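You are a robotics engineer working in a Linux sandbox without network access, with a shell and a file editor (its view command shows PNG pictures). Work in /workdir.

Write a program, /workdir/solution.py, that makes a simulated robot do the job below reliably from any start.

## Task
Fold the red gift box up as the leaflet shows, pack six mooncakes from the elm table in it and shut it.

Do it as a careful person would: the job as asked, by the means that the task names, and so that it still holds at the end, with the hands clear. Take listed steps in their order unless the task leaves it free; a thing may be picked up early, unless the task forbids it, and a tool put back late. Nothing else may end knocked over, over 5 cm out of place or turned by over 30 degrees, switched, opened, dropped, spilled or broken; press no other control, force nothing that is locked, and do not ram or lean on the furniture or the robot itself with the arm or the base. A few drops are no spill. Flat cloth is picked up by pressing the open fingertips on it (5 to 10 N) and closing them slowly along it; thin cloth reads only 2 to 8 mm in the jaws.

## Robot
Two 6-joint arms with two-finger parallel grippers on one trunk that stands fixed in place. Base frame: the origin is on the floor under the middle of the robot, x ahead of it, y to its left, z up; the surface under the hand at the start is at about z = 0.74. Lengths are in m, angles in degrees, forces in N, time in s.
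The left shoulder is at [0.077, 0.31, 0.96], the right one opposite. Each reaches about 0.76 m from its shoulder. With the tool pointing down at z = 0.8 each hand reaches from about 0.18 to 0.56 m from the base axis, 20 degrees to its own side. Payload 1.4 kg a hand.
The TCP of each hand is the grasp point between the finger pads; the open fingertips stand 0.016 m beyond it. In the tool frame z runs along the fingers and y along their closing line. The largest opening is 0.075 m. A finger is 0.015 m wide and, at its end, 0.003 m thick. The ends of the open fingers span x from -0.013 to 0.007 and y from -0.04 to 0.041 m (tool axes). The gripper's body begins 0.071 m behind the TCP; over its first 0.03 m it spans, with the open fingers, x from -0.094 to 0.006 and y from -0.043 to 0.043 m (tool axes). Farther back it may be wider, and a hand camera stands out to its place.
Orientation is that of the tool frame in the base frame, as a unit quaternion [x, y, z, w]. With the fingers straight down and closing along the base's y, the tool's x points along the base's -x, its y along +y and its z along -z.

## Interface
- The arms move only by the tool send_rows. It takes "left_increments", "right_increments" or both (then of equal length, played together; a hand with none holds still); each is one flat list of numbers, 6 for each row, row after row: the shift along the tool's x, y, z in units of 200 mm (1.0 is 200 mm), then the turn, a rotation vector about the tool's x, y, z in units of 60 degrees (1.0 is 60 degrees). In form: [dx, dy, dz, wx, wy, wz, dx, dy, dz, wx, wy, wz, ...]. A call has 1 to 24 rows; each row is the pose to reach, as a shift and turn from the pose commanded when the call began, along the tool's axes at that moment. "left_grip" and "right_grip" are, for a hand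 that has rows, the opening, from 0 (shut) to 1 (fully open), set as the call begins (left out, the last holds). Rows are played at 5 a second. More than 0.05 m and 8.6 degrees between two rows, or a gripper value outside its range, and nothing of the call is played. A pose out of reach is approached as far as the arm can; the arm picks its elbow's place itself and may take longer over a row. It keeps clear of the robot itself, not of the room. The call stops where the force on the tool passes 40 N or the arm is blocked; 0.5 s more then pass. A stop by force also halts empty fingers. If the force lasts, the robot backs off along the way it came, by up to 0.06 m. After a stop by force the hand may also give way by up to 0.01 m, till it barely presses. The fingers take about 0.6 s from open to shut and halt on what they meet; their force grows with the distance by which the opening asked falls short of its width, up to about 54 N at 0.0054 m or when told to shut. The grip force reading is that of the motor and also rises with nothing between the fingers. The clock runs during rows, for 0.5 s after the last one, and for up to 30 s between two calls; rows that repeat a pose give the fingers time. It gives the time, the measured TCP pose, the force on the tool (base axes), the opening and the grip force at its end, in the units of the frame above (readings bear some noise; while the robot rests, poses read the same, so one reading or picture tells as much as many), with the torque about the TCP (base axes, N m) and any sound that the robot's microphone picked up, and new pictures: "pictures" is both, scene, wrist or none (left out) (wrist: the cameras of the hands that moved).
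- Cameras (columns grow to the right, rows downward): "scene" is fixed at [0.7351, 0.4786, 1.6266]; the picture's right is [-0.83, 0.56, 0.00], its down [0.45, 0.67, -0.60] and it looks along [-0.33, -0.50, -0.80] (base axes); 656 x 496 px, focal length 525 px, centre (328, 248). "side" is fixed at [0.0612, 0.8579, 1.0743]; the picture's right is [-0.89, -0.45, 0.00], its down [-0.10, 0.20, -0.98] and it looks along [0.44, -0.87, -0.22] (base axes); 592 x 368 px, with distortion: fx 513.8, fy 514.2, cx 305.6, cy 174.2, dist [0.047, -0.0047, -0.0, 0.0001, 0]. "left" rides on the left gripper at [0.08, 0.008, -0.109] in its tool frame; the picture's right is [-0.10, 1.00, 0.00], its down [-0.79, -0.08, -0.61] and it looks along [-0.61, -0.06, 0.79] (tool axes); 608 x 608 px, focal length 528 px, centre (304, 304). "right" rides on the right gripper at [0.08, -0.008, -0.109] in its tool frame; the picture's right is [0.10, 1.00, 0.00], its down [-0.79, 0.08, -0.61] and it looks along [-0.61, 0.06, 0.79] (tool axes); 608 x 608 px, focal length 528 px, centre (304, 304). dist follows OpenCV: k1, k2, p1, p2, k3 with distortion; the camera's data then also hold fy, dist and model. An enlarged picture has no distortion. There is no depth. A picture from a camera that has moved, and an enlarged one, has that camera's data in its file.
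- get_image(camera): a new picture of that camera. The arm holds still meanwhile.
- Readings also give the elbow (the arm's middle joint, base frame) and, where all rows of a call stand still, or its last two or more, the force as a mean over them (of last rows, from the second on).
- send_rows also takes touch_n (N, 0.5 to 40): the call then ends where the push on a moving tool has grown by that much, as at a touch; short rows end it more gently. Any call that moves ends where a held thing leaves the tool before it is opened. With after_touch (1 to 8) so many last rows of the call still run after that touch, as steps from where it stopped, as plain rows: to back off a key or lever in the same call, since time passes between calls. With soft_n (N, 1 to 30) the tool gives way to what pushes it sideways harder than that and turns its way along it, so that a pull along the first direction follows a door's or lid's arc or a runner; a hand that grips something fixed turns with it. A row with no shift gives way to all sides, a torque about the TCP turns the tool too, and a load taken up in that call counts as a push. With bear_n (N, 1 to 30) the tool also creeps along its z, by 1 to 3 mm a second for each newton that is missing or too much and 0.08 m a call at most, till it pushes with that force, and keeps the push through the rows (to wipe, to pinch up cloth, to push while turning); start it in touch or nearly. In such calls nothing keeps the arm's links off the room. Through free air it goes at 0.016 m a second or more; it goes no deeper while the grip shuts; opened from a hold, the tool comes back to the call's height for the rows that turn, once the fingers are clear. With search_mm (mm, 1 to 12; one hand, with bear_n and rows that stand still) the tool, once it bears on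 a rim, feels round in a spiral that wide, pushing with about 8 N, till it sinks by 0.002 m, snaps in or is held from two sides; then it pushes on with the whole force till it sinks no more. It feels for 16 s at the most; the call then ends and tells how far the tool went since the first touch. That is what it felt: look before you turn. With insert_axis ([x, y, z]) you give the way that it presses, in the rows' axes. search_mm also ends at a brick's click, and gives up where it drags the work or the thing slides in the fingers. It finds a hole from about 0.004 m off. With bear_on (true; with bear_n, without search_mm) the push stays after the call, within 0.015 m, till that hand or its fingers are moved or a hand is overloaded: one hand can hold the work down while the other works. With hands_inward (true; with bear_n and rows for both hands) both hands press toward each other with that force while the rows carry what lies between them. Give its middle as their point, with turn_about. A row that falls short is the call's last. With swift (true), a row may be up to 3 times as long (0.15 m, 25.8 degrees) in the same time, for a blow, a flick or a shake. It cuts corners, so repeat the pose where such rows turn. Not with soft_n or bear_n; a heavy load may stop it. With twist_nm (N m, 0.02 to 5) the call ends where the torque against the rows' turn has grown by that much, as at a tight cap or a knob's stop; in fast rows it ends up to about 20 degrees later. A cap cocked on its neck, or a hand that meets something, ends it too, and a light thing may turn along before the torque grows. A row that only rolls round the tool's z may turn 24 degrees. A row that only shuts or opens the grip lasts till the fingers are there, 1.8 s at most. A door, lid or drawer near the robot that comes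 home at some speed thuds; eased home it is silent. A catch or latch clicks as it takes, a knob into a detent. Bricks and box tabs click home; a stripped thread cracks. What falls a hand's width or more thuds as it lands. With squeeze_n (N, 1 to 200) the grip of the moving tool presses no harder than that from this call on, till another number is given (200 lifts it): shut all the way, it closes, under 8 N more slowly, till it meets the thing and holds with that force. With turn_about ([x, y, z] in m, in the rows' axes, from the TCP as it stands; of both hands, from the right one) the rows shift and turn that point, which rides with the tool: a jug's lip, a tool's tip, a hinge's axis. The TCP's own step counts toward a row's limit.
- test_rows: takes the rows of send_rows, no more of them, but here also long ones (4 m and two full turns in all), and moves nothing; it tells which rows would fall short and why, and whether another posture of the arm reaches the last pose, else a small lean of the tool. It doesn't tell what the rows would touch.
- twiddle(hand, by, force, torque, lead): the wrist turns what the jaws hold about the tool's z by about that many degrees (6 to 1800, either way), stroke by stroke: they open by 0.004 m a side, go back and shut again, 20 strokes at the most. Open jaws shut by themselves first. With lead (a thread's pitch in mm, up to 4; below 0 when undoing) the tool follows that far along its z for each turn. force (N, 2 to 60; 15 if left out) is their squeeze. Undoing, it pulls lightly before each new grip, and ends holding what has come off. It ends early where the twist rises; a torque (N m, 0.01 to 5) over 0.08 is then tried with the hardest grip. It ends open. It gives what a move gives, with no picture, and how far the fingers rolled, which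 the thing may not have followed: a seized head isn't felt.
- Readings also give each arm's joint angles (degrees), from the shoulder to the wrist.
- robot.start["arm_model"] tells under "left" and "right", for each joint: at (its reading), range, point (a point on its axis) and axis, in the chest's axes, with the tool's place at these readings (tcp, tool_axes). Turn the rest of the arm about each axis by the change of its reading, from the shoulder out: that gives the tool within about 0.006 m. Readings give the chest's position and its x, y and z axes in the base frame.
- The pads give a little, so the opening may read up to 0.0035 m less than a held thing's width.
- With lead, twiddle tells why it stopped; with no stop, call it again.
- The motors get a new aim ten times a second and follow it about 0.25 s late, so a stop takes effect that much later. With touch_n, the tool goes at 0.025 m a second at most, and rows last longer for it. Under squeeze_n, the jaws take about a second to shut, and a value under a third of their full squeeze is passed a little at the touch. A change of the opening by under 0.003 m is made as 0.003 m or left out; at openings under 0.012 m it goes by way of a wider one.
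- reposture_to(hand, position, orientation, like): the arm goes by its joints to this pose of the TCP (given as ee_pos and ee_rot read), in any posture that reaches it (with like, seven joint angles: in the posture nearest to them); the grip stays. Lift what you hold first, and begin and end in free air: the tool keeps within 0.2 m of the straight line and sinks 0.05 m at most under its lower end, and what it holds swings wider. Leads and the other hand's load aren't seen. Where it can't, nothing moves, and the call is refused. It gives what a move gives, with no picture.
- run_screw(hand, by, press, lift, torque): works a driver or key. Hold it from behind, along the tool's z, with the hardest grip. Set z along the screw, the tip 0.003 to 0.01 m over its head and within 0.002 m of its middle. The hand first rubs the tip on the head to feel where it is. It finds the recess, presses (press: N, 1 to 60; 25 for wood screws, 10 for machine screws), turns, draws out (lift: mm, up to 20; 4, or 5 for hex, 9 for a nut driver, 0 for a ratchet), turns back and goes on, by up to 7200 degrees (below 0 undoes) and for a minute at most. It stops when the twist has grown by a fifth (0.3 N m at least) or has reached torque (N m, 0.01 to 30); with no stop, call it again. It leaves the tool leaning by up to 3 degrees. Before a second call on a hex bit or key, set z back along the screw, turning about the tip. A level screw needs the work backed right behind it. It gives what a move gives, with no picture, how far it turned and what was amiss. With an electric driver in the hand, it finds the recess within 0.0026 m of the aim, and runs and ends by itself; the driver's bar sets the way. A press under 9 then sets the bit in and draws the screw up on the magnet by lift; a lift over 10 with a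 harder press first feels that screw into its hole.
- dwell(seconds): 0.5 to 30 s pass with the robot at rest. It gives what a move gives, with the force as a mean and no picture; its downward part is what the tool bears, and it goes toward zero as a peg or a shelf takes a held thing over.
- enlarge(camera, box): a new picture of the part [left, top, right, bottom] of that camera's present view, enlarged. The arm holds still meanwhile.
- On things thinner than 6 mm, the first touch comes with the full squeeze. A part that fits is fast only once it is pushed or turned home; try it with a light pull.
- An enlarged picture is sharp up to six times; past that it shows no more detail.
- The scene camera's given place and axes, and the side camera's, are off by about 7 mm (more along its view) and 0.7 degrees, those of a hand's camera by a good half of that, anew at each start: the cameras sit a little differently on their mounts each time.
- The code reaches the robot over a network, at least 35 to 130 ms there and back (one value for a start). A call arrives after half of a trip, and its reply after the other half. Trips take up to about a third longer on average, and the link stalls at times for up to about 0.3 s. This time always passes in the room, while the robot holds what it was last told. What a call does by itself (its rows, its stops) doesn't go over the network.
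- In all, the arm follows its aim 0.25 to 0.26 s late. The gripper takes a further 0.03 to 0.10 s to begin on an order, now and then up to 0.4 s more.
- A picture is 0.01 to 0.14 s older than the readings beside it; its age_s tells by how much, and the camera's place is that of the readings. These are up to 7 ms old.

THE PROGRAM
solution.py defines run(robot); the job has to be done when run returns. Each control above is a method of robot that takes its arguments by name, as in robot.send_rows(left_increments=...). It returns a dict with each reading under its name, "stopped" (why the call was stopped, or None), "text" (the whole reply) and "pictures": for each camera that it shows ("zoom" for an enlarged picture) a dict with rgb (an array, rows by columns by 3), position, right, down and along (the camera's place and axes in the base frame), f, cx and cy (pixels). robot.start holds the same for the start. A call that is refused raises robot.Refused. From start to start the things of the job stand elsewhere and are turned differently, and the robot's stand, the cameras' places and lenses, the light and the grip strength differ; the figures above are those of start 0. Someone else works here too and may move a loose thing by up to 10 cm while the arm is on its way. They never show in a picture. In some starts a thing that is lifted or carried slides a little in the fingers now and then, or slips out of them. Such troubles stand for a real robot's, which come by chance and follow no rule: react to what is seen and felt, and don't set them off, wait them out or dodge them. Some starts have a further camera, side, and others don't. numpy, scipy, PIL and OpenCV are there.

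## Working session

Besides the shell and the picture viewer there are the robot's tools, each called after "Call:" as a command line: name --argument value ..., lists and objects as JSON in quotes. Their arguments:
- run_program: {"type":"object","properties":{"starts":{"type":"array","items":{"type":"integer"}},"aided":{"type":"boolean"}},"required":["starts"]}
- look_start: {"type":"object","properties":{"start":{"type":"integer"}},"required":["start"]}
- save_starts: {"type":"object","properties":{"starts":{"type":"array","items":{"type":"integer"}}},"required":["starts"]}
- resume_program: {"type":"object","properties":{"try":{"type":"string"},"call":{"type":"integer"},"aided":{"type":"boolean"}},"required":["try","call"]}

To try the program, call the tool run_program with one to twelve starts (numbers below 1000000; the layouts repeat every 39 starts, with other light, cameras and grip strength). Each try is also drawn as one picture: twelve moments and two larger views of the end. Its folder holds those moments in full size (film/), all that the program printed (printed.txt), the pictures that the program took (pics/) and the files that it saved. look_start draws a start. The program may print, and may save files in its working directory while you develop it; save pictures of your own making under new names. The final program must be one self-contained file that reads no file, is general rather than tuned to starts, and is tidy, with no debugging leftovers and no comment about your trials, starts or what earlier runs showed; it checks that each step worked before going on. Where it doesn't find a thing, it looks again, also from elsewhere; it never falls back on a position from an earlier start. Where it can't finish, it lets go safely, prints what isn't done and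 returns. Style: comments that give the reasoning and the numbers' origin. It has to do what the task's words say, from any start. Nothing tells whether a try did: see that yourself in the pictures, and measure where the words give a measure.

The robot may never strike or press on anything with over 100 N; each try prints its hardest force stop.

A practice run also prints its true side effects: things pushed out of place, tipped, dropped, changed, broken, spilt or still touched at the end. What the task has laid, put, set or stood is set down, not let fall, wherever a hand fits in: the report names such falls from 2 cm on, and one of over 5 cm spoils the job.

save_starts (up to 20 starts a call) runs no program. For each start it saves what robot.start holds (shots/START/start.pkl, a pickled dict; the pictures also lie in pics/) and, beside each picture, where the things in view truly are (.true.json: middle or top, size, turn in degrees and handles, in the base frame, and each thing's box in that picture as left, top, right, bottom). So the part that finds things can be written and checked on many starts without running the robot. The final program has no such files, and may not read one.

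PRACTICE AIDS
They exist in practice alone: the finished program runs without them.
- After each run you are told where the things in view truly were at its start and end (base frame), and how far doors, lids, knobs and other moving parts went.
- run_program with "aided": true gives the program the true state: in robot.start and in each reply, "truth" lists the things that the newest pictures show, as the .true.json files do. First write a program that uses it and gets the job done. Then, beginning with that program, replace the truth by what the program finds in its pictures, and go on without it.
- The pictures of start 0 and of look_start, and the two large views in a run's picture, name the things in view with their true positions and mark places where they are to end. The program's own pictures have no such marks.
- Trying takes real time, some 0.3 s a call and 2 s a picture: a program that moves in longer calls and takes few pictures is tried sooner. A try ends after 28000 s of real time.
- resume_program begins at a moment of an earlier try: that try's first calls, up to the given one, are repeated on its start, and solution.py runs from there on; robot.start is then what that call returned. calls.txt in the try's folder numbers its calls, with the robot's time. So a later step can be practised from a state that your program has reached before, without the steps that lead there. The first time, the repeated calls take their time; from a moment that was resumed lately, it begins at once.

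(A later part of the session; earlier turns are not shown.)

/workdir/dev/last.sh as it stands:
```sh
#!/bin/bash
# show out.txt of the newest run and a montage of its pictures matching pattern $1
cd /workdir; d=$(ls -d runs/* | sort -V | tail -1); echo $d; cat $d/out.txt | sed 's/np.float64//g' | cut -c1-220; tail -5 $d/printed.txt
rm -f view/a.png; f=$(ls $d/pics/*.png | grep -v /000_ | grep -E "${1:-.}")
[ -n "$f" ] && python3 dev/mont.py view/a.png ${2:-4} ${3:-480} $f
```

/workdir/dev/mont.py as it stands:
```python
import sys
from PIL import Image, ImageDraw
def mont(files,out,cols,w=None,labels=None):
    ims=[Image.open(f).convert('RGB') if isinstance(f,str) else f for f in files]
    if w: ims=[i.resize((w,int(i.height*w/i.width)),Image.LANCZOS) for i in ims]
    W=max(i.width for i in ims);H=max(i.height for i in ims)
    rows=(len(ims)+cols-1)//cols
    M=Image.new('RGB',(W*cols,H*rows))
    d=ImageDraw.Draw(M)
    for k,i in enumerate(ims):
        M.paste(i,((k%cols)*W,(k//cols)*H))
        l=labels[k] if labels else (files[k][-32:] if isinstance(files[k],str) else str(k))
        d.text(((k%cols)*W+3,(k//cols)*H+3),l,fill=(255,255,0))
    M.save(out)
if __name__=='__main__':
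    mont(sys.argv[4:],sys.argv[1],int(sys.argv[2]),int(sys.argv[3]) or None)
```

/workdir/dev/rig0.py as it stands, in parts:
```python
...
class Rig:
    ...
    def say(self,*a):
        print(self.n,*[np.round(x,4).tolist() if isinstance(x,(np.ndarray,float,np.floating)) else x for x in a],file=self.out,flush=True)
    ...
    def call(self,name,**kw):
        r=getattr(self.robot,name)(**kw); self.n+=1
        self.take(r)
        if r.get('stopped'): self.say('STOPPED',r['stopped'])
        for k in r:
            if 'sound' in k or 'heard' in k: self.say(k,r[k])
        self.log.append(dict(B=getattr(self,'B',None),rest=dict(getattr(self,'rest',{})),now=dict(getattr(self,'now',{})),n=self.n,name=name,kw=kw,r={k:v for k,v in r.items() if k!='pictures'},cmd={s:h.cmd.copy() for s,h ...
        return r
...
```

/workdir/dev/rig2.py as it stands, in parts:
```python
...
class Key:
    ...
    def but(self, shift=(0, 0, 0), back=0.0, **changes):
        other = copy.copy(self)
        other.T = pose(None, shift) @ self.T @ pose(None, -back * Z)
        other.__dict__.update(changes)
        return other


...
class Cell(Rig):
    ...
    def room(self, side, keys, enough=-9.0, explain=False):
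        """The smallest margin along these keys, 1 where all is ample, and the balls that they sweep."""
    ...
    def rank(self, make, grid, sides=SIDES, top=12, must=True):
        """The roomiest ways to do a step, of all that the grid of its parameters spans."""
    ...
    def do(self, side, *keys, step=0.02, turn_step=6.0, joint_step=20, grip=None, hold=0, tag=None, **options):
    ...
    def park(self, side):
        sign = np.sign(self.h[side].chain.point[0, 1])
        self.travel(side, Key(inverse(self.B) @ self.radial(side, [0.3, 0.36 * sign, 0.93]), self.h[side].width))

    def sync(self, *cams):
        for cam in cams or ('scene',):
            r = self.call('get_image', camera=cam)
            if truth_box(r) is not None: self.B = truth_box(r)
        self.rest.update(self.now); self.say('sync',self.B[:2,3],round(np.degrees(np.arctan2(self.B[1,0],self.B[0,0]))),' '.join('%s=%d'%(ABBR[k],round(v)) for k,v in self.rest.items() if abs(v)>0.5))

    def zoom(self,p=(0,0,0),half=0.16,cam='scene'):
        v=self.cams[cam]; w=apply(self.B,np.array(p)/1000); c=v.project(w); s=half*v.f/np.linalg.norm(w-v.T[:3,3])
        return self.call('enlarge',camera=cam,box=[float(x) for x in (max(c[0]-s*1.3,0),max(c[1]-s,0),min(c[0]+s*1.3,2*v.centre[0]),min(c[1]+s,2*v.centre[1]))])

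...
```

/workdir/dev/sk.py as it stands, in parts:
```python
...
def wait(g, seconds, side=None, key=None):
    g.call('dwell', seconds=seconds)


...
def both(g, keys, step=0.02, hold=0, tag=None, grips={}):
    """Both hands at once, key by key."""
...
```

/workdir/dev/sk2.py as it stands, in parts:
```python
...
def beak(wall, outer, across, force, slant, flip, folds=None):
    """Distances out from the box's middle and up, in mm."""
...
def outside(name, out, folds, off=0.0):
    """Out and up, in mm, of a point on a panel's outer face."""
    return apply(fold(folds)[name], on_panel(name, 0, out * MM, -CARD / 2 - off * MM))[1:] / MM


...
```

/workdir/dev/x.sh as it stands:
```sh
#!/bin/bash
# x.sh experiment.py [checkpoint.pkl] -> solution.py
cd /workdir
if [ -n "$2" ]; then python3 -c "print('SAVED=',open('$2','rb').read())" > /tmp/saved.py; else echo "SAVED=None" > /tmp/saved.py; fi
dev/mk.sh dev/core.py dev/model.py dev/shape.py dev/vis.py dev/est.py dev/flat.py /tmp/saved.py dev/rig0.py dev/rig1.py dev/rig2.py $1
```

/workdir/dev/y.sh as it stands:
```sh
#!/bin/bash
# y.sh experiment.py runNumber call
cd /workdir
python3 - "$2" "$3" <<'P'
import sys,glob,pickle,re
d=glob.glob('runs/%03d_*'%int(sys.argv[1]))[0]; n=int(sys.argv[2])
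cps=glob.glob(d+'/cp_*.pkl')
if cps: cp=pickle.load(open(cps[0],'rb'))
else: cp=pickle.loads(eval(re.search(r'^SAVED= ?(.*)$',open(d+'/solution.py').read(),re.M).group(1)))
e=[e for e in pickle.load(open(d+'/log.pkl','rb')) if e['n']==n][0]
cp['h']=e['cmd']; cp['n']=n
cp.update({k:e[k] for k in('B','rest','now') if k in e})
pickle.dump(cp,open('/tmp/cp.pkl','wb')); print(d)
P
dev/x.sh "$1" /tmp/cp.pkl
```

View /workdir/start0/pics/000_scene.png

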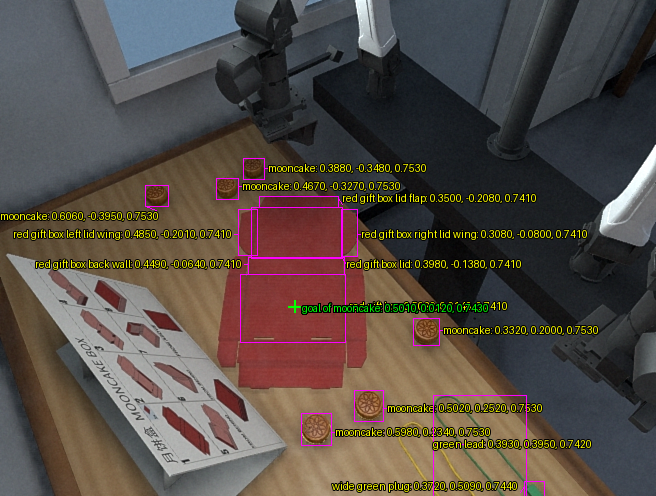

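```bash
cd /workdir; cat > dev/e51.py <<'E'
def work(g):
    g.sync()
    def folds(theta, flap=70): return {"back": 90, "lid": 90 - theta, "flap": flap}
    how=(0,1)
    def tip(theta, d, tilt, force, off=0):
        across = 2 * np.array([np.cos(np.radians(tilt)), np.sin(np.radians(tilt))])
        return beak("back", outside("lid", d, folds(theta), off), across, force, *how, folds(theta))
    def wall(out, up, force): return beak("back", (out, up), (1.4, 1.4), force, *how, folds(25))
    lhow=(20,-1)
    def key(theta, flap, force, wider=(0, 0)):
        L, U = outside("flap", 21, folds(theta, flap)) + wider, outside("lid", 116, folds(theta))
        return beak("front", (-L[0], L[1]), U - L, force, *lhow, folds(theta, flap))
    seat = beak("front", (77, 28), (15, 12), (0, -10), *lhow)
    free=seat.but(force=0*Z)
    ready=key(26, 72, (0, 0), (-20, -4)).but(0.045 * Z)
    g.do("left", free, free.but((0,-.05,.012)), tag='out')
    g.do("left", ready.but((0,-.05,0)), tag='out')
    g.do("left", ready, grip=ready.width, tag='ready', pictures='both')
    g.do("left", key(26, 72, (0, -2), (-20, -4)), step=0.01, tag='vee', pictures='both')
    g.do("right", tip(26, 40, 42, (0, 0), 25), wall(96, 60, (0, 0)), wall(90, 26, (0, 0)), wall(76, 26, (1, 0)), tag='brace', pictures='both')
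    k=key(26, 72, (0, -2))
    g.do("left", k, grip=k.width, hold=1, tag='fit', pictures='both')
    for l, f in zip([key(24, 108, (7, -2)), key(15, 108, (7, -3)), key(10, 108, (7, -5)), key(9, 90, (0, -3), (-16, 3))], [7,7,7,1]):
        both(g, {"right": [wall(76,26,(f,0))], "left": [l]}, 0.008, 1, grips={"left": l.width}, tag='tuck')
        g.call('get_image', camera='left')
    g.do("right", wall(100, 30, (0, 0)), wall(120, 90, (0, 0)), tag='off')
    k=key(0, 90, (0, -14), (-16, 6))
    g.do("left", k, grip=k.width, step=0.008, tag='home', pictures='both')
    g.park("right")
    wait(g, 8)
    g.do("left", k.but(force=0 * Z), k.but(0.07 * Z, force=0 * Z), step=0.01, tag='off', pictures='both')
    g.park("left")
    g.sync(); wait(g,10); g.sync(); g.zoom((0,0,30),.13)
E
dev/y.sh "dev/sk.py dev/sk2.py dev/e51.py" 82 353
```

```text
runs/082_start32
```

Call:
resume_program --try "082_start32" --call 353 --aided true

```text
start 32: the program ran to its end; ended at 895 s after 26 calls; force stops 0; side effects: mooncake was let fall 2 cm into its place; picture: runs/083_start32/film.png
truly, at the start (base frame, m): red gift box middle [0.422, 0.037, 0.741], turned -179.0 degrees; mooncake middle [0.487, -0.297, 0.753], turned -10.0 degrees; red gift box inside top [0.422, 0.035, 0.743], turned -179.0 degrees; mooncake middle [0.638, -0.2, 0.753], turned 44.0 degrees; mooncake middle [0.501, 0.286, 0.753], turned -73.0 degrees; mooncake middle [0.642, 0.145, 0.753], turned 20.0 degrees; mooncake middle [0.407, -0.313, 0.753], turned -39.0 degrees; mooncake middle [0.353, 0.274, 0.753], turned -104.0 degrees; red gift box right lid wing middle [0.317, -0.152, 0.741], turned to 0.0 degrees (shut 90.0, open 0.0); red gift box right back ear middle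 [0.306, -0.059, 0.741], turned to 0.0 degrees (shut 90.0, open 0.0); red gift box lid middle [0.425, -0.147, 0.741], turned to 0.0 degrees (shut 90.0, open 0.0); red gift box back wall middle [0.423, -0.058, 0.741], turned to -0.0 degrees (shut 90.0, open 0.0); red gift box right side middle [0.305, 0.035, 0.741], turned to 0.0 degrees (shut 90.0, open 0.0); red gift box lid flap middle [0.426, -0.233, 0.741], turned to 0.0 degrees (shut 90.0, open 0.0); green lead middle [0.393, 0.445, 0.742]; wide green plug middle [0.372, 0.559, 0.744], turned -107.0 degrees
truly, at the end (base frame, m): red gift box middle [0.439, 0.09, 0.741], turned 162.0 degrees; mooncake middle [0.478, 0.048, 0.756], turned -110.0 degrees; red gift box inside top [0.438, 0.089, 0.743], turned 162.0 degrees; mooncake middle [0.498, 0.092, 0.756], turned -7.0 degrees; mooncake middle [0.434, 0.067, 0.756], turned -104.0 degrees; mooncake middle [0.446, 0.113, 0.756], turned -162.0 degrees; mooncake middle [0.382, 0.074, 0.756], turned 147.0 degrees; mooncake middle [0.393, 0.127, 0.756], turned 61.0 degrees; green lead middle [0.393, 0.445, 0.742]; yellow lead middle [0.473, 0.445, 0.742]; red gift box wall top middle [0.462, 0.158, 0.783], turned to 83.8 degrees (shut 90.0, open 0.0); red gift box right side middle [0.347, 0.121, 0.762], turned to 88.7 degrees (shut 90.0, open 0.0); red gift box front wall middle [0.463, 0.161, 0.762], turned to 89.3 degrees (shut 90.0, open 0.0); red gift box inner wall middle [0.46, 0.154, 0.763], turned to 95.1 degrees (shut 90.0, open 0.0); wide yellow plug middle [0.452, 0.559, 0.744], turned -21.0 degrees; red gift box right lid wing middle [0.327, 0.049, 0.841], turned to 85.5 degrees (shut 90.0, open 0.0)
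truly, parts that move: red gift box right lid wing turns from 90 (shut) to 0 (open) degrees: 0 at the start, 0 to 86.9 on the way, 85.5 at the end; red gift box right back ear turns from 90 (shut) to 0 (open) degrees: 0 at the start, 0 to 102.1 on the way, 90.1 at the end; red gift box lid turns from 90 (shut) to 0 (open) degrees: 0 at the start, 0 to 85.3 on the way, 67.9 at the end; red gift box back wall turns from 90 (shut) to 0 (open) degrees: -0 at the start, -0 to 91.1 on the way, 90.6 at the end; red gift box right side turns from 90 (shut) to 0 (open) degrees: 0 at the start, 0 to 88.7 on the way, 88.7 at the end; red gift box lid flap turns from 90 (shut) to 0 (open) degrees: 0 at the start, 0 to 148.2 on the way, 83.6 at the end; red gift box wall top turns from 90 (shut) to 0 (open) degrees: 80 at the start, 80 to 83.8 on the way, 83.8 at the end; red gift box front wall turns from 90 (shut) to 0 (open) degrees: 89.4 at the start, 89.3 to 89.5 on the way, 89.3 at the end
```

```bash
cd /workdir; dev/last.sh 'left|zoom' 4 400
```

```text
runs/083_start32
354 sync [0.434, 0.079] 160 rlw=86 rbe=90 lid=58 bw=91 rs=88 lf=73 rfe=90 fw=89 wt=80 iw=99 lfe=90 ls=90 llw=88 lbe=90
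355 STOPPED stopped in row 6 (left hand): the held thing left the tool; the commanded pose is now the measured one
355 out l err [-2, 8, 0] F [0, 0, 0] w 19 0 box [-1, -4] 0 (0, 0) bw=91 fw=89 lbe=90 llw=88 lid=56 lf=73 rbe=90 rlw=86 wt=80
356 out l err [1, 1, -2] F [0, 0, 1] w 19 0 box [-1, -4] 0 (0, 0) bw=91 lbe=90 llw=88 ls=90 lid=56 lf=73 rbe=90 rlw=86 wt=80
357 ready l err [1, 2, -2] F [0, 0, 1] w 57 0 box [-1, -4] 0 (0, 0) bw=91 iw=99 lbe=90 llw=88 lid=56 lf=73 rbe=90 rlw=86 wt=80
358 vee l err [1, 1, -1] F [0, 0, -2] w 57 0 box [-1, -4] 0 (0, 0) bw=91 fw=89 lbe=90 llw=88 lid=62 lf=73 rbe=90 rlw=86 wt=80
359 brace r err [-3, -11, 11] F [0, 2, 0] w 0 46 box [0, -8] 1 (0, 0) bw=91 fw=89 lbe=90 llw=88 lid=61 lf=73 rbe=90 rlw=86 wt=80
360 fit l err [1, -6, -5] F [0, 1, 0] w 36 0 box [0, -8] 1 (0, 0) bw=91 fw=89 lbe=90 llw=88 lid=65 lf=81 rbe=90 rlw=86 wt=80
361 tuck r err [-4, -14, 12] F [0, -3, 0] w 0 46 box [-1, -9] 1 (0, 0) bw=90 fw=89 lbe=90 llw=88 lid=60 lf=136 rbe=90 rlw=86 wt=80
361 tuck l err [2, 8, 3] F [0, 6, -2] w 27 2 box [-1, -9] 1 (0, 0) bw=90 fw=89 lbe=90 llw=88 lid=60 lf=136 rbe=90 rlw=86 wt=80
363 tuck r err [-4, -14, 12] F [0, -3, 0] w 0 46 box [-1, -9] 1 (0, 0) bw=91 fw=89 iw=99 lbe=90 lid=65 lf=145 rbe=90 rlw=86 wt=80
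363 tuck l err [4, 19, 6] F [0, 3, -3] w 27 2 box [-1, -9] 1 (0, 0) bw=91 fw=89 iw=99 lbe=90 lid=65 lf=145 rbe=90 rlw=86 wt=80
365 tuck r err [-5, -14, 13] F [0, -3, 0] w 0 46 box [0, -9] 1 (0, 0) bw=91 fw=89 iw=99 lbe=90 lid=75 lf=148 rbe=90 wt=80
365 tuck l err [6, 17, 1] F [1, 3, -3] w 27 3 box [0, -9] 1 (0, 0) bw=91 fw=89 iw=99 lbe=90 lid=75 lf=148 rbe=90 wt=80
367 tuck r err [-4, -14, 12] F [0, 3, 0] w 0 46 box [1, -14] 2 (0, 0) bw=91 fw=89 iw=99 lbe=90 lid=74 lf=132 rbe=90 wt=80
367 tuck l err [8, 18, 1] F [0, -4, -3] w 44 6 box [1, -14] 2 (0, 0) bw=91 fw=89 iw=99 lbe=90 lid=74 lf=132 rbe=90 wt=80
369 off r err [-2, -8, 4] F [0, 5, 1] w 0 46 box [1, -14] 2 (0, 0) bw=91 fw=89 iw=99 llw=88 lid=74 lf=132 rlw=86 rs=88 wt=80
370 STOPPED stopped in row 4 (left hand): the held thing left the tool; the commanded pose is now the measured one
371 home l err [7, 9, 2] F [-1, -1, -15] w 43 4 box [-1, -11] 2 (0, 0) bw=91 fw=89 iw=97 llw=88 lid=85 lf=120 rlw=87 rs=89 wt=82
374 off l err [5, -1, -9] F [1, 0, 3] w 42 1 box [-1, -12] 2 (0, 0) fw=89 iw=95 llw=88 ls=90 lid=68 lf=84 rlw=86 rs=89 wt=84
376 sync [0.439, 0.09] 162 rlw=86 rbe=90 lid=68 bw=91 rs=89 lf=84 rfe=90 fw=89 wt=84 iw=95 lfe=90 ls=90 llw=88 lbe=90
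378 sync [0.439, 0.09] 162 rlw=86 rbe=90 lid=68 bw=91 rs=89 lf=84 rfe=90 fw=89 wt=84 iw=95 lfe=90 ls=90 llw=88 lbe=90
379 real 204 cpu 3
379 checkpoint end call 379
```

View /workdir/view/a.png

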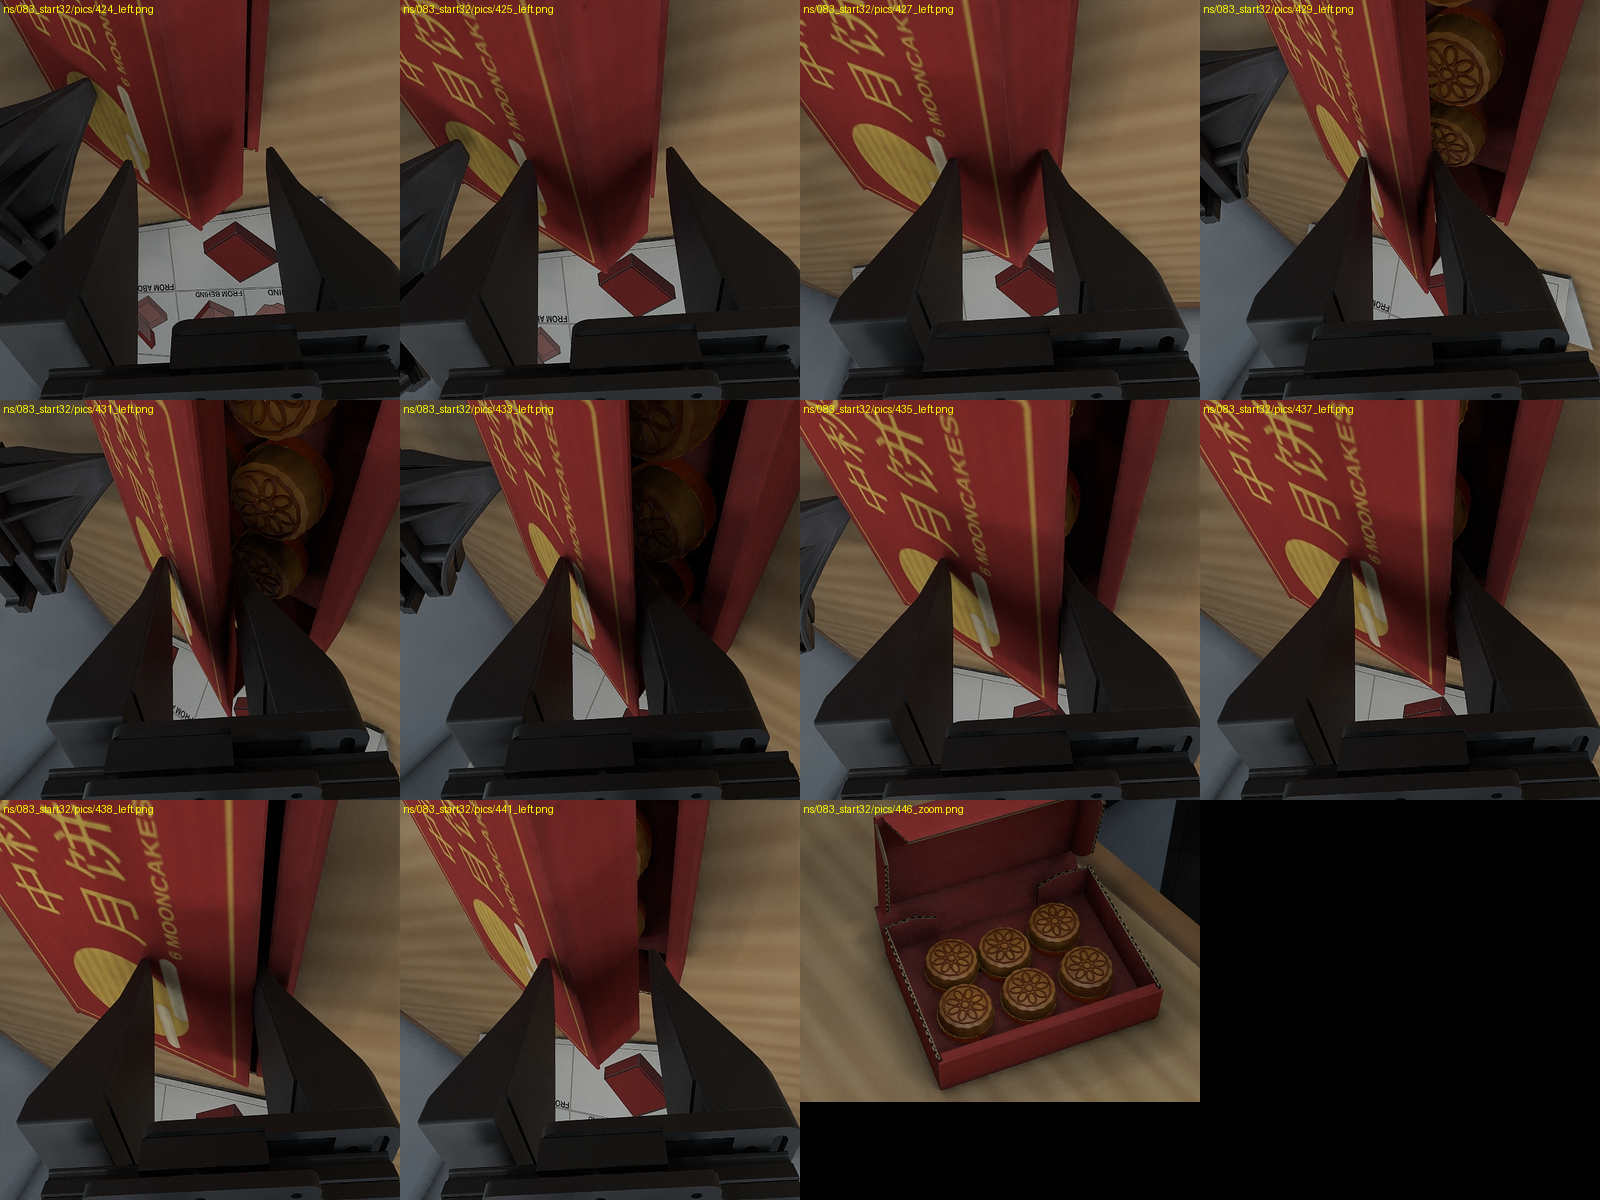

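View /workdir/runs/083_start32/film.png

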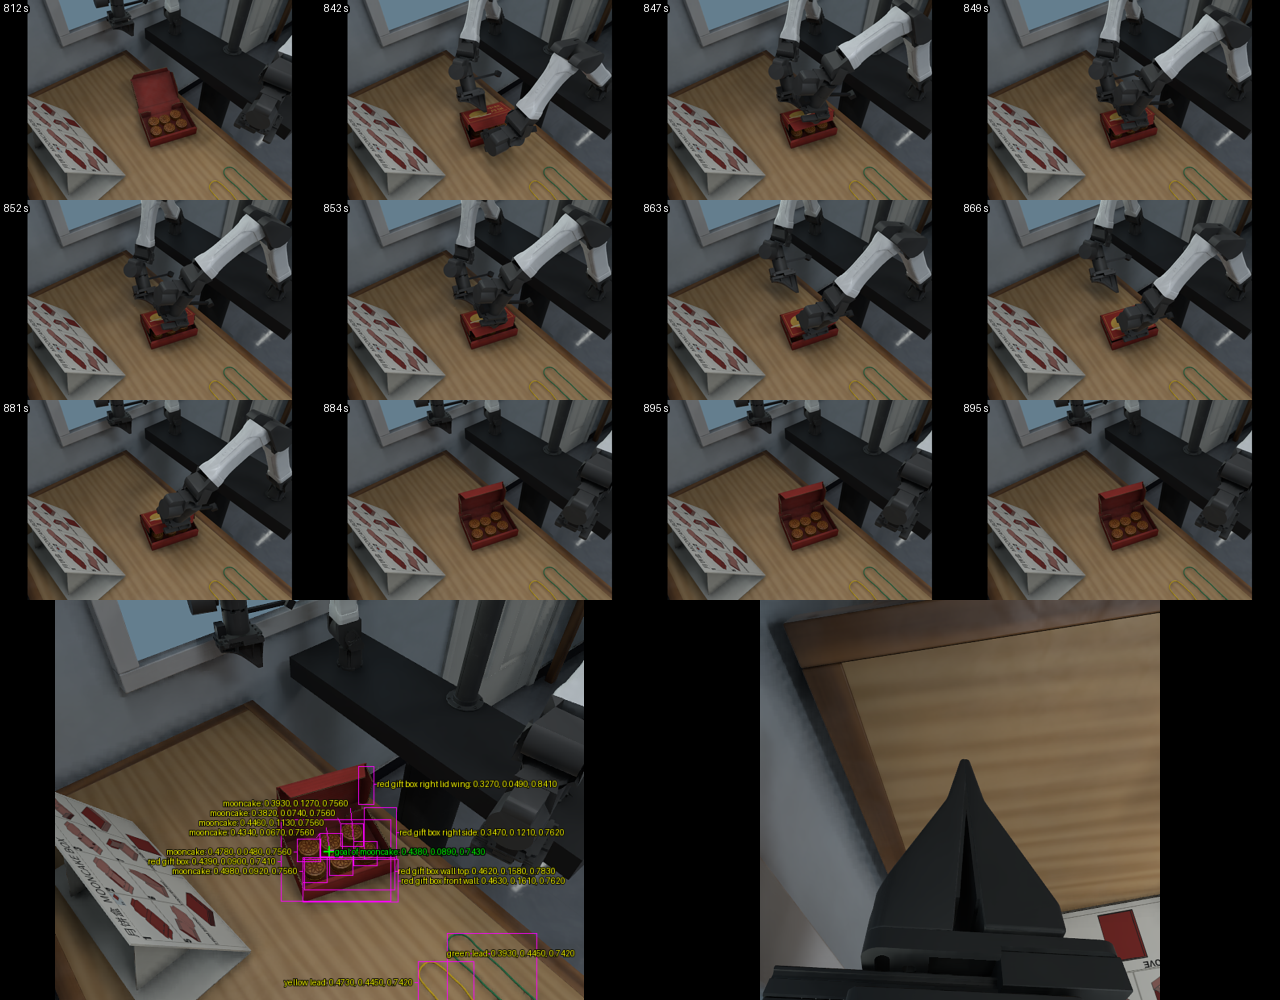

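```bash
cd /workdir
cat > dev/e52.py <<'E'
def work(g):
    g.sync()
    def folds(theta, flap=70): return {"back": 88, "lid": 92 - theta, "flap": flap}
    how=(0,1)
    def tip(theta, d, tilt, force, off=0):
        across = 2 * np.array([np.cos(np.radians(tilt)), np.sin(np.radians(tilt))])
        return beak("back", outside("lid", d, folds(theta), off), across, force, *how, folds(theta))
    def wall(out, up, force): return beak("back", (out, up), (1.4, 1.4), force, *how, folds(25))
    seat = beak("front", (77, 28), (15, 12), (0, -10), 20, -1)
    free=seat.but(force=0*Z)
    def make(*lhow):
        def key(theta, force, short=0, up=0):
            f=folds(theta,106)
            L=outside("flap",22,f); n=outside("flap",22,f,1)-L
            along=outside("lid",137,f)-outside("lid",136,f)
            L=L+short*along+(0,up)
            k=beak("front", (-L[0], L[1]), -75*n, force, *lhow, folds(theta, 106 if short==0 else 70))
            k.at=np.array([0,lhow[1]*0.0375,0])*np.sign(k.T[1,1]*-lhow[1])
            return k
        return [key(18,(0,0),36,70), key(18,(0,-1.5),36), key(19,(3,-1.5),14), key(21,(10,-3)), key(15,(10,-4)), key(9,(10,-4)), key(9,(0,-1),5), key(9,(0,0),12,14), key(9,(0,0),32,14), key(-1,(0,-12),32)]
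    f=g.rank(make,[[0,20],[1,-1]],['left'])[0]; L=f[3]
    g.say(f[:3],g.room('left',L,explain=True),L[3].at,L[3].T[:3,1])
    g.do("left", free, free.but((0,-.05,.012)), tag='out')
    g.do("left", free.but((0,-.07,.02)), L[0].but((0,-.05,0)), tag='out')
    g.do("left", L[0], grip=L[0].width, tag='ready', pictures='both')
    g.do("left", L[1], step=0.01, tag='down', pictures='both')
    g.do("right", tip(26, 60, 42, (0, 0), 30), wall(110, 85, (0, 0)), wall(105, 24, (0, 0)), wall(77, 24, (1, 0)), tag='brace', pictures='both')
    for l, f in zip(L[2:7], [3,10,10,10,0]):
        both(g, {"right": [wall(77,24,(f,0))], "left": [l]}, 0.008, 1, tag='tuck')
        g.call('get_image', camera='left')
    g.do("right", wall(100, 30, (0, 0)), wall(120, 90, (0, 0)), tag='off')
    g.do("left", *L[7:9], tag='over', pictures='both')
    g.do("left", L[9], step=0.008, tag='home', pictures='both')
    g.park("right")
    wait(g, 8)
    k=L[9]
    g.do("left", k.but(force=0 * Z), k.but(0.07 * Z, force=0 * Z), step=0.01, tag='off', pictures='both')
    g.park("left")
    g.sync(); wait(g,10); g.sync(); g.zoom((0,0,30),.13)
E
dev/y.sh "dev/sk.py dev/sk2.py dev/e52.py" 82 353
```

```text
runs/082_start32
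```

Call:
resume_program --try "082_start32" --call 353 --aided true

```text
start 32: the program ran to its end; ended at 897 s after 27 calls; force stops 0; side effects: mooncake was let fall 2 cm into its place; picture: runs/084_start32/film.png
truly, at the start (base frame, m): red gift box middle [0.422, 0.037, 0.741], turned -179.0 degrees; mooncake middle [0.487, -0.297, 0.753], turned -10.0 degrees; red gift box inside top [0.422, 0.035, 0.743], turned -179.0 degrees; mooncake middle [0.638, -0.2, 0.753], turned 44.0 degrees; mooncake middle [0.501, 0.286, 0.753], turned -73.0 degrees; mooncake middle [0.642, 0.145, 0.753], turned 20.0 degrees; mooncake middle [0.407, -0.313, 0.753], turned -39.0 degrees; mooncake middle [0.353, 0.274, 0.753], turned -104.0 degrees; red gift box right lid wing middle [0.317, -0.152, 0.741], turned to 0.0 degrees (shut 90.0, open 0.0); red gift box right back ear middle [0.306, -0.059, 0.741], turned to 0.0 degrees (shut 90.0, open 0.0); red gift box lid middle [0.425, -0.147, 0.741], turned to 0.0 degrees (shut 90.0, open 0.0); red gift box back wall middle [0.423, -0.058, 0.741], turned to -0.0 degrees (shut 90.0, open 0.0); red gift box right side middle [0.305, 0.035, 0.741], turned to 0.0 degrees (shut 90.0, open 0.0); red gift box lid flap middle [0.426, -0.233, 0.741], turned to 0.0 degrees (shut 90.0, open 0.0); green lead middle [0.393, 0.445, 0.742]; wide green plug middle [0.372, 0.559, 0.744], turned -107.0 degrees
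truly, at the end (base frame, m): red gift box middle [0.437, 0.085, 0.741], turned 161.0 degrees; mooncake middle [0.475, 0.042, 0.756], turned -110.0 degrees; red gift box inside top [0.436, 0.083, 0.743], turned 161.0 degrees; mooncake middle [0.496, 0.086, 0.756], turned -8.0 degrees; mooncake middle [0.432, 0.061, 0.756], turned -105.0 degrees; mooncake middle [0.445, 0.108, 0.756], turned -163.0 degrees; mooncake middle [0.38, 0.069, 0.756], turned 146.0 degrees; mooncake middle [0.392, 0.123, 0.756], turned 60.0 degrees; green lead middle [0.393, 0.445, 0.742]; yellow lead middle [0.473, 0.445, 0.742]; red gift box wall top middle [0.46, 0.152, 0.783], turned to 80.3 degrees (shut 90.0, open 0.0); red gift box right side middle [0.345, 0.117, 0.762], turned to 88.5 degrees (shut 90.0, open 0.0); red gift box front wall middle [0.461, 0.155, 0.762], turned to 89.4 degrees (shut 90.0, open 0.0); red gift box inner wall middle [0.459, 0.148, 0.764], turned to 98.6 degrees (shut 90.0, open 0.0); wide yellow plug middle [0.452, 0.559, 0.744], turned -21.0 degrees; red gift box right lid wing middle [0.323, 0.043, 0.843], turned to 85.5 degrees (shut 90.0, open 0.0)
truly, parts that move: red gift box right lid wing turns from 90 (shut) to 0 (open) degrees: 0 at the start, 0 to 86.6 on the way, 85.5 at the end; red gift box right back ear turns from 90 (shut) to 0 (open) degrees: 0 at the start, 0 to 0 on the way, 0 at the end; red gift box lid turns from 90 (shut) to 0 (open) degrees: 0 at the start, 0 to 82.6 on the way, 65.1 at the end; red gift box back wall turns from 90 (shut) to 0 (open) degrees: -0 at the start, -0 to 90.7 on the way, 90.7 at the end; red gift box right side turns from 90 (shut) to 0 (open) degrees: 0 at the start, 0 to 88.5 on the way, 88.5 at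 the end; red gift box lid flap turns from 90 (shut) to 0 (open) degrees: 0 at the start, 0 to 110.4 on the way, 68.5 at the end; red gift box wall top turns from 90 (shut) to 0 (open) degrees: 80.1 at the start, 80.1 to 80.3 on the way, 80.3 at the end; red gift box front wall turns from 90 (shut) to 0 (open) degrees: 89.4 at the start, 89.4 to 90.7 on the way, 89.4 at the end
```

```bash
cd /workdir; dev/last.sh 'left|zoom' 4 400
```

```text
runs/084_start32
354 sync [0.434, 0.079] 160 rlw=86 rbe=88 lid=58 bw=91 rs=88 lf=73 rfe=90 fw=89 wt=80 iw=99 lfe=90 ls=90 llw=88 lbe=90
354 (1.2, 'left', [20, -1]) ((2.3), ('joints', 9)) [-0.0, 0.0375, -0.0] [0.0, -0.9962, 0.0872]
355 STOPPED stopped in row 5 (left hand): the held thing left the tool; the commanded pose is now the measured one
355 out l err [-2, 19, -3] F [0, 0, 0] w 19 0 box [-1, -4] 0 (0, 0) bw=91 fw=89 iw=99 llw=88 lid=57 lf=73 rlw=86 wt=80
356 out l err [1, -3, -2] F [0, 0, 1] w 19 0 box [-1, -4] 0 (0, 0) bw=91 iw=99 lbe=90 llw=88 lid=56 lf=73 rlw=86 wt=80
357 ready l err [1, 1, -2] F [0, 0, 1] w 74 0 box [-1, -4] 0 (0, 0) bw=91 fw=89 lbe=90 llw=88 ls=90 lid=56 lf=73 rlw=86 wt=80
358 down l err [-2, 1, 4] F [0, 0, -3] w 74 0 box [-1, -4] 0 (0, 0) bw=91 fw=89 lbe=90 llw=88 ls=90 lid=69 lf=73 rlw=86 wt=80
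359 brace r err [-3, -11, 10] F [0, 2, 0] w 0 46 box [-1, -7] 1 (0, 0) bw=91 fw=89 lbe=90 llw=88 lid=68 lf=73 rlw=86 rs=88 wt=80
360 tuck r err [-3, -11, 9] F [0, 0, 1] w 0 46 box [-1, -7] 1 (0, 0) bw=90 fw=89 lbe=90 llw=88 lid=68 lf=101 rlw=86 rs=88 wt=80
360 tuck l err [0, 5, 2] F [0, 2, -2] w 75 1 box [-1, -7] 1 (0, 0) bw=90 fw=89 lbe=90 llw=88 lid=68 lf=101 rlw=86 rs=88 wt=80
362 tuck r err [-4, -10, 9] F [0, -8, 0] w 0 46 box [-1, -7] 1 (0, 0) bw=84 fw=89 lbe=89 llw=88 lid=72 lf=110 rlw=86 rs=88 wt=80
362 tuck l err [-2, 3, 5] F [-1, 10, -5] w 75 3 box [-1, -7] 1 (0, 0) bw=84 fw=89 lbe=89 llw=88 lid=72 lf=110 rlw=86 rs=88 wt=80
364 tuck r err [-4, -10, 9] F [0, -8, 0] w 0 46 box [-1, -7] 1 (0, 0) bw=85 fw=89 lbe=89 llw=88 lid=77 lf=110 rlw=86 rs=88 wt=80
364 tuck l err [-2, 3, 6] F [-1, 10, -7] w 75 3 box [-1, -7] 1 (0, 0) bw=85 fw=89 lbe=89 llw=88 lid=77 lf=110 rlw=86 rs=88 wt=80
366 tuck r err [-4, -10, 10] F [0, -8, 0] w 0 46 box [-1, -7] 1 (0, 0) bw=86 fw=89 lbe=89 llw=88 lid=83 lf=110 rlw=86 rs=88 wt=80
366 tuck l err [-1, 1, 6] F [-1, 11, -6] w 75 3 box [-1, -7] 1 (0, 0) bw=86 fw=89 lbe=89 llw=88 lid=83 lf=110 rlw=86 rs=88 wt=80
368 tuck r err [-3, -8, 7] F [0, 2, 0] w 0 46 box [-1, -7] 1 (0, 0) bw=86 fw=89 iw=99 lbe=89 llw=88 lid=83 lf=109 rlw=86 wt=80
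368 tuck l err [-1, -1, 5] F [-1, 0, -3] w 75 3 box [-1, -7] 1 (0, 0) bw=86 fw=89 iw=99 lbe=89 llw=88 lid=83 lf=109 rlw=86 wt=80
370 off r err [-2, -9, 3] F [0, 5, 2] w 0 46 box [-1, -7] 1 (0, 0) bw=86 fw=89 iw=99 llw=88 lid=83 lf=109 rlw=86 rs=88 wt=80
371 over l err [-1, 5, -2] F [0, -1, 1] w 75 0 box [-1, -7] 1 (0, 0) bw=87 fw=89 llw=88 ls=90 lid=77 lf=73 rlw=86 rs=88 wt=80
372 home l err [2, 3, 12] F [-3, 2, -18] w 75 3 box [-1, -7] 1 (0, 0) bw=91 fw=91 llw=88 ls=90 lid=80 lf=67 rlw=87 rs=88 wt=80
375 off l err [1, 2, -2] F [0, -1, 1] w 75 1 box [-1, -6] 1 (0, 0) fw=89 iw=99 llw=88 lid=65 lf=68 rlw=86 rs=88 wt=80
377 sync [0.437, 0.085] 161 rlw=86 rbe=88 lid=65 bw=91 rs=88 lf=68 rfe=90 fw=89 wt=80 iw=99 lfe=90 ls=90 llw=88 lbe=89
379 sync [0.437, 0.085] 161 rlw=86 rbe=88 lid=65 bw=91 rs=88 lf=68 rfe=90 fw=89 wt=80 iw=99 lfe=90 ls=90 llw=88 lbe=89
380 real 197 cpu 3
380 checkpoint end call 380
```

View /workdir/view/a.png

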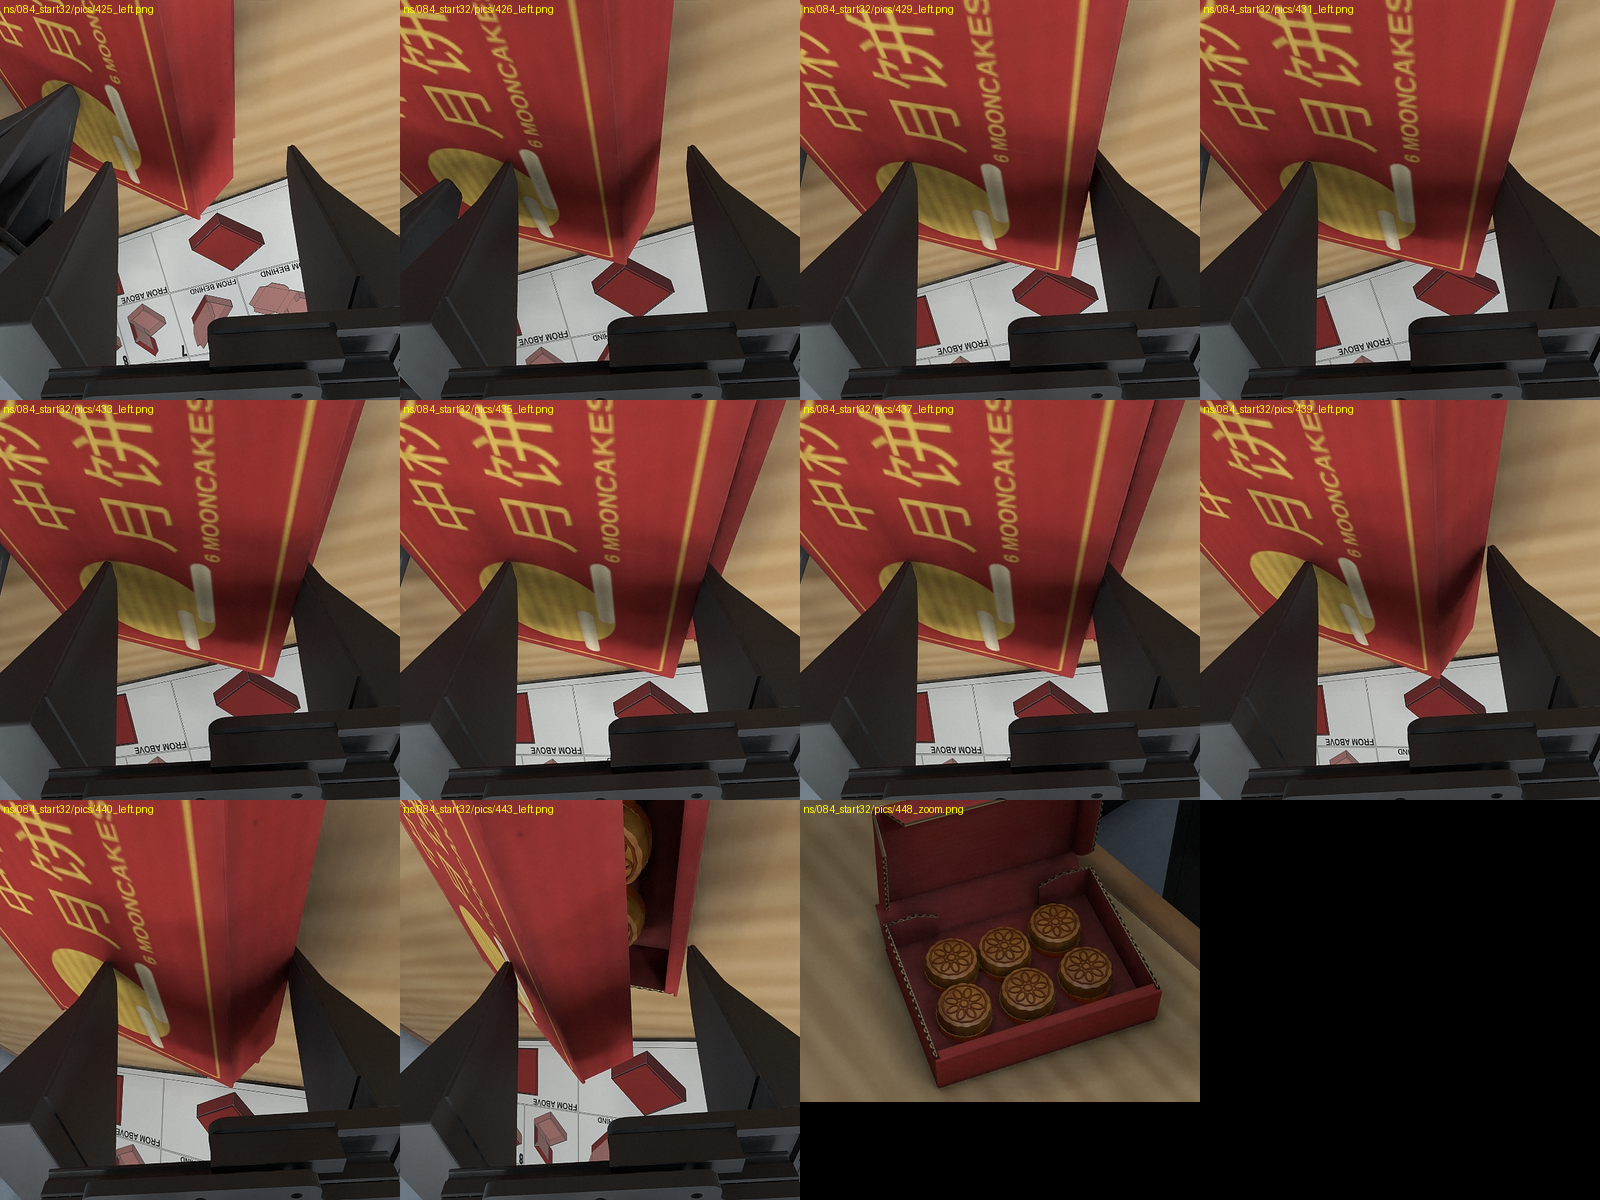

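```bash
cd /workdir; python3 - <<'E'
s=open('dev/e52.py').read()
a=s.index("    def make(*lhow)"); b=s.index('    g.do("left", free, free')
s=s[:a]+'''    def make(*lhow):
        def key(theta, force, short=0, up=0):
            f=folds(theta,101)
            L=outside("flap",13.5,f); n=outside("flap",13.5,f,1)-L
            along=outside("lid",137,f)-outside("lid",136,f)
            L=L+short*along+(0,up)
            k=beak("front", (-L[0], L[1]), -70*n, force, *lhow, folds(theta, 106 if short==0 else 70))
            k.at=np.array([0,0.035,0])*-np.sign(k.T[1,1])
            return k
        return [key(18,(0,0),34,70), key(18,(0,-3),34), key(19,(2,-3),12), key(21,(8,-5)), key(15,(8,-6)), key(8,(8,-7)), key(8,(0,-4),6), key(8,(0,-4),16), key(8,(0,-4),32), key(-1,(0,-12),32)]
    f=g.rank(make,[[0,20],[1,-1]],['left'])[0]; L=f[3]
'''+s[b:]
s=s.replace("[3,10,10,10,0]","[2,8,8,8,0]").replace('''g.do("left", *L[7:9], tag='over', pictures='both')''','''g.do("left", L[7], tag='over', pictures='both'); g.do("left", L[8], tag='over', pictures='both')''')
open('dev/e53.py','w').write(s)
E
dev/y.sh "dev/sk.py dev/sk2.py dev/e53.py" 82 353
```

```text
runs/082_start32
```

Call:
resume_program --try "082_start32" --call 353 --aided true

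```text
start 32: the program ran to its end; ended at 898 s after 28 calls; force stops 0; side effects: mooncake was let fall 2 cm into its place; picture: runs/085_start32/film.png
truly, at the start (base frame, m): red gift box middle [0.422, 0.037, 0.741], turned -179.0 degrees; mooncake middle [0.487, -0.297, 0.753], turned -10.0 degrees; red gift box inside top [0.422, 0.035, 0.743], turned -179.0 degrees; mooncake middle [0.638, -0.2, 0.753], turned 44.0 degrees; mooncake middle [0.501, 0.286, 0.753], turned -73.0 degrees; mooncake middle [0.642, 0.145, 0.753], turned 20.0 degrees; mooncake middle [0.407, -0.313, 0.753], turned -39.0 degrees; mooncake middle [0.353, 0.274, 0.753], turned -104.0 degrees; red gift box right lid wing middle [0.317, -0.152, 0.741], turned to 0.0 degrees (shut 90.0, open 0.0); red gift box right back ear middle [0.306, -0.059, 0.741], turned to 0.0 degrees (shut 90.0, open 0.0); red gift box lid middle [0.425, -0.147, 0.741], turned to 0.0 degrees (shut 90.0, open 0.0); red gift box back wall middle [0.423, -0.058, 0.741], turned to -0.0 degrees (shut 90.0, open 0.0); red gift box right side middle [0.305, 0.035, 0.741], turned to 0.0 degrees (shut 90.0, open 0.0); red gift box lid flap middle [0.426, -0.233, 0.741], turned to 0.0 degrees (shut 90.0, open 0.0); green lead middle [0.393, 0.445, 0.742]; wide green plug middle [0.372, 0.559, 0.744], turned -107.0 degrees
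truly, at the end (base frame, m): red gift box middle [0.437, 0.086, 0.741], turned 161.0 degrees; mooncake middle [0.475, 0.044, 0.756], turned -110.0 degrees; mooncake middle [0.497, 0.088, 0.756], turned -8.0 degrees; mooncake middle [0.432, 0.063, 0.756], turned -105.0 degrees; mooncake middle [0.445, 0.11, 0.756], turned -163.0 degrees; mooncake middle [0.38, 0.071, 0.756], turned 147.0 degrees; mooncake middle [0.392, 0.124, 0.756], turned 60.0 degrees; green lead middle [0.393, 0.445, 0.742]; yellow lead middle [0.473, 0.445, 0.742]; red gift box right lid wing middle [0.348, 0.113, 0.775], turned to 86.8 degrees (shut 90.0, open 0.0); red gift box wall top middle [0.46, 0.153, 0.783], turned to 80.1 degrees (shut 90.0, open 0.0); red gift box right side middle [0.345, 0.118, 0.762], turned to 88.4 degrees (shut 90.0, open 0.0); red gift box lid flap middle [0.457, 0.145, 0.781], turned to 89.4 degrees (shut 90.0, open 0.0); red gift box front wall middle [0.461, 0.156, 0.762], turned to 89.3 degrees (shut 90.0, open 0.0); red gift box inner wall middle [0.459, 0.149, 0.764], turned to 98.8 degrees (shut 90.0, open 0.0); wide yellow plug middle [0.452, 0.559, 0.744], turned -21.0 degrees
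truly, parts that move: red gift box right lid wing turns from 90 (shut) to 0 (open) degrees: 0 at the start, 0 to 86.8 on the way, 86.8 at the end; red gift box right back ear turns from 90 (shut) to 0 (open) degrees: 0 at the start, 0 to 0 on the way, 0 at the end; red gift box lid turns from 90 (shut) to 0 (open) degrees: 0 at the start, 0 to 87.8 on the way, 87.7 at the end; red gift box back wall turns from 90 (shut) to 0 (open) degrees: -0 at the start, -0 to 90.6 on the way, 86.4 at the end; red gift box right side turns from 90 (shut) to 0 (open) degrees: 0 at the start, 0 to 88.4 on the way, 88.4 at the end; red gift box lid flap turns from 90 (shut) to 0 (open) degrees: 0 at the start, 0 to 98.7 on the way, 89.4 at the end; red gift box wall top turns from 90 (shut) to 0 (open) degrees: 80.1 at the start, 80.1 to 80.1 on the way, 80.1 at the end; red gift box front wall turns from 90 (shut) to 0 (open) degrees: 89.4 at the start, 89.3 to 89.4 on the way, 89.3 at the end
```

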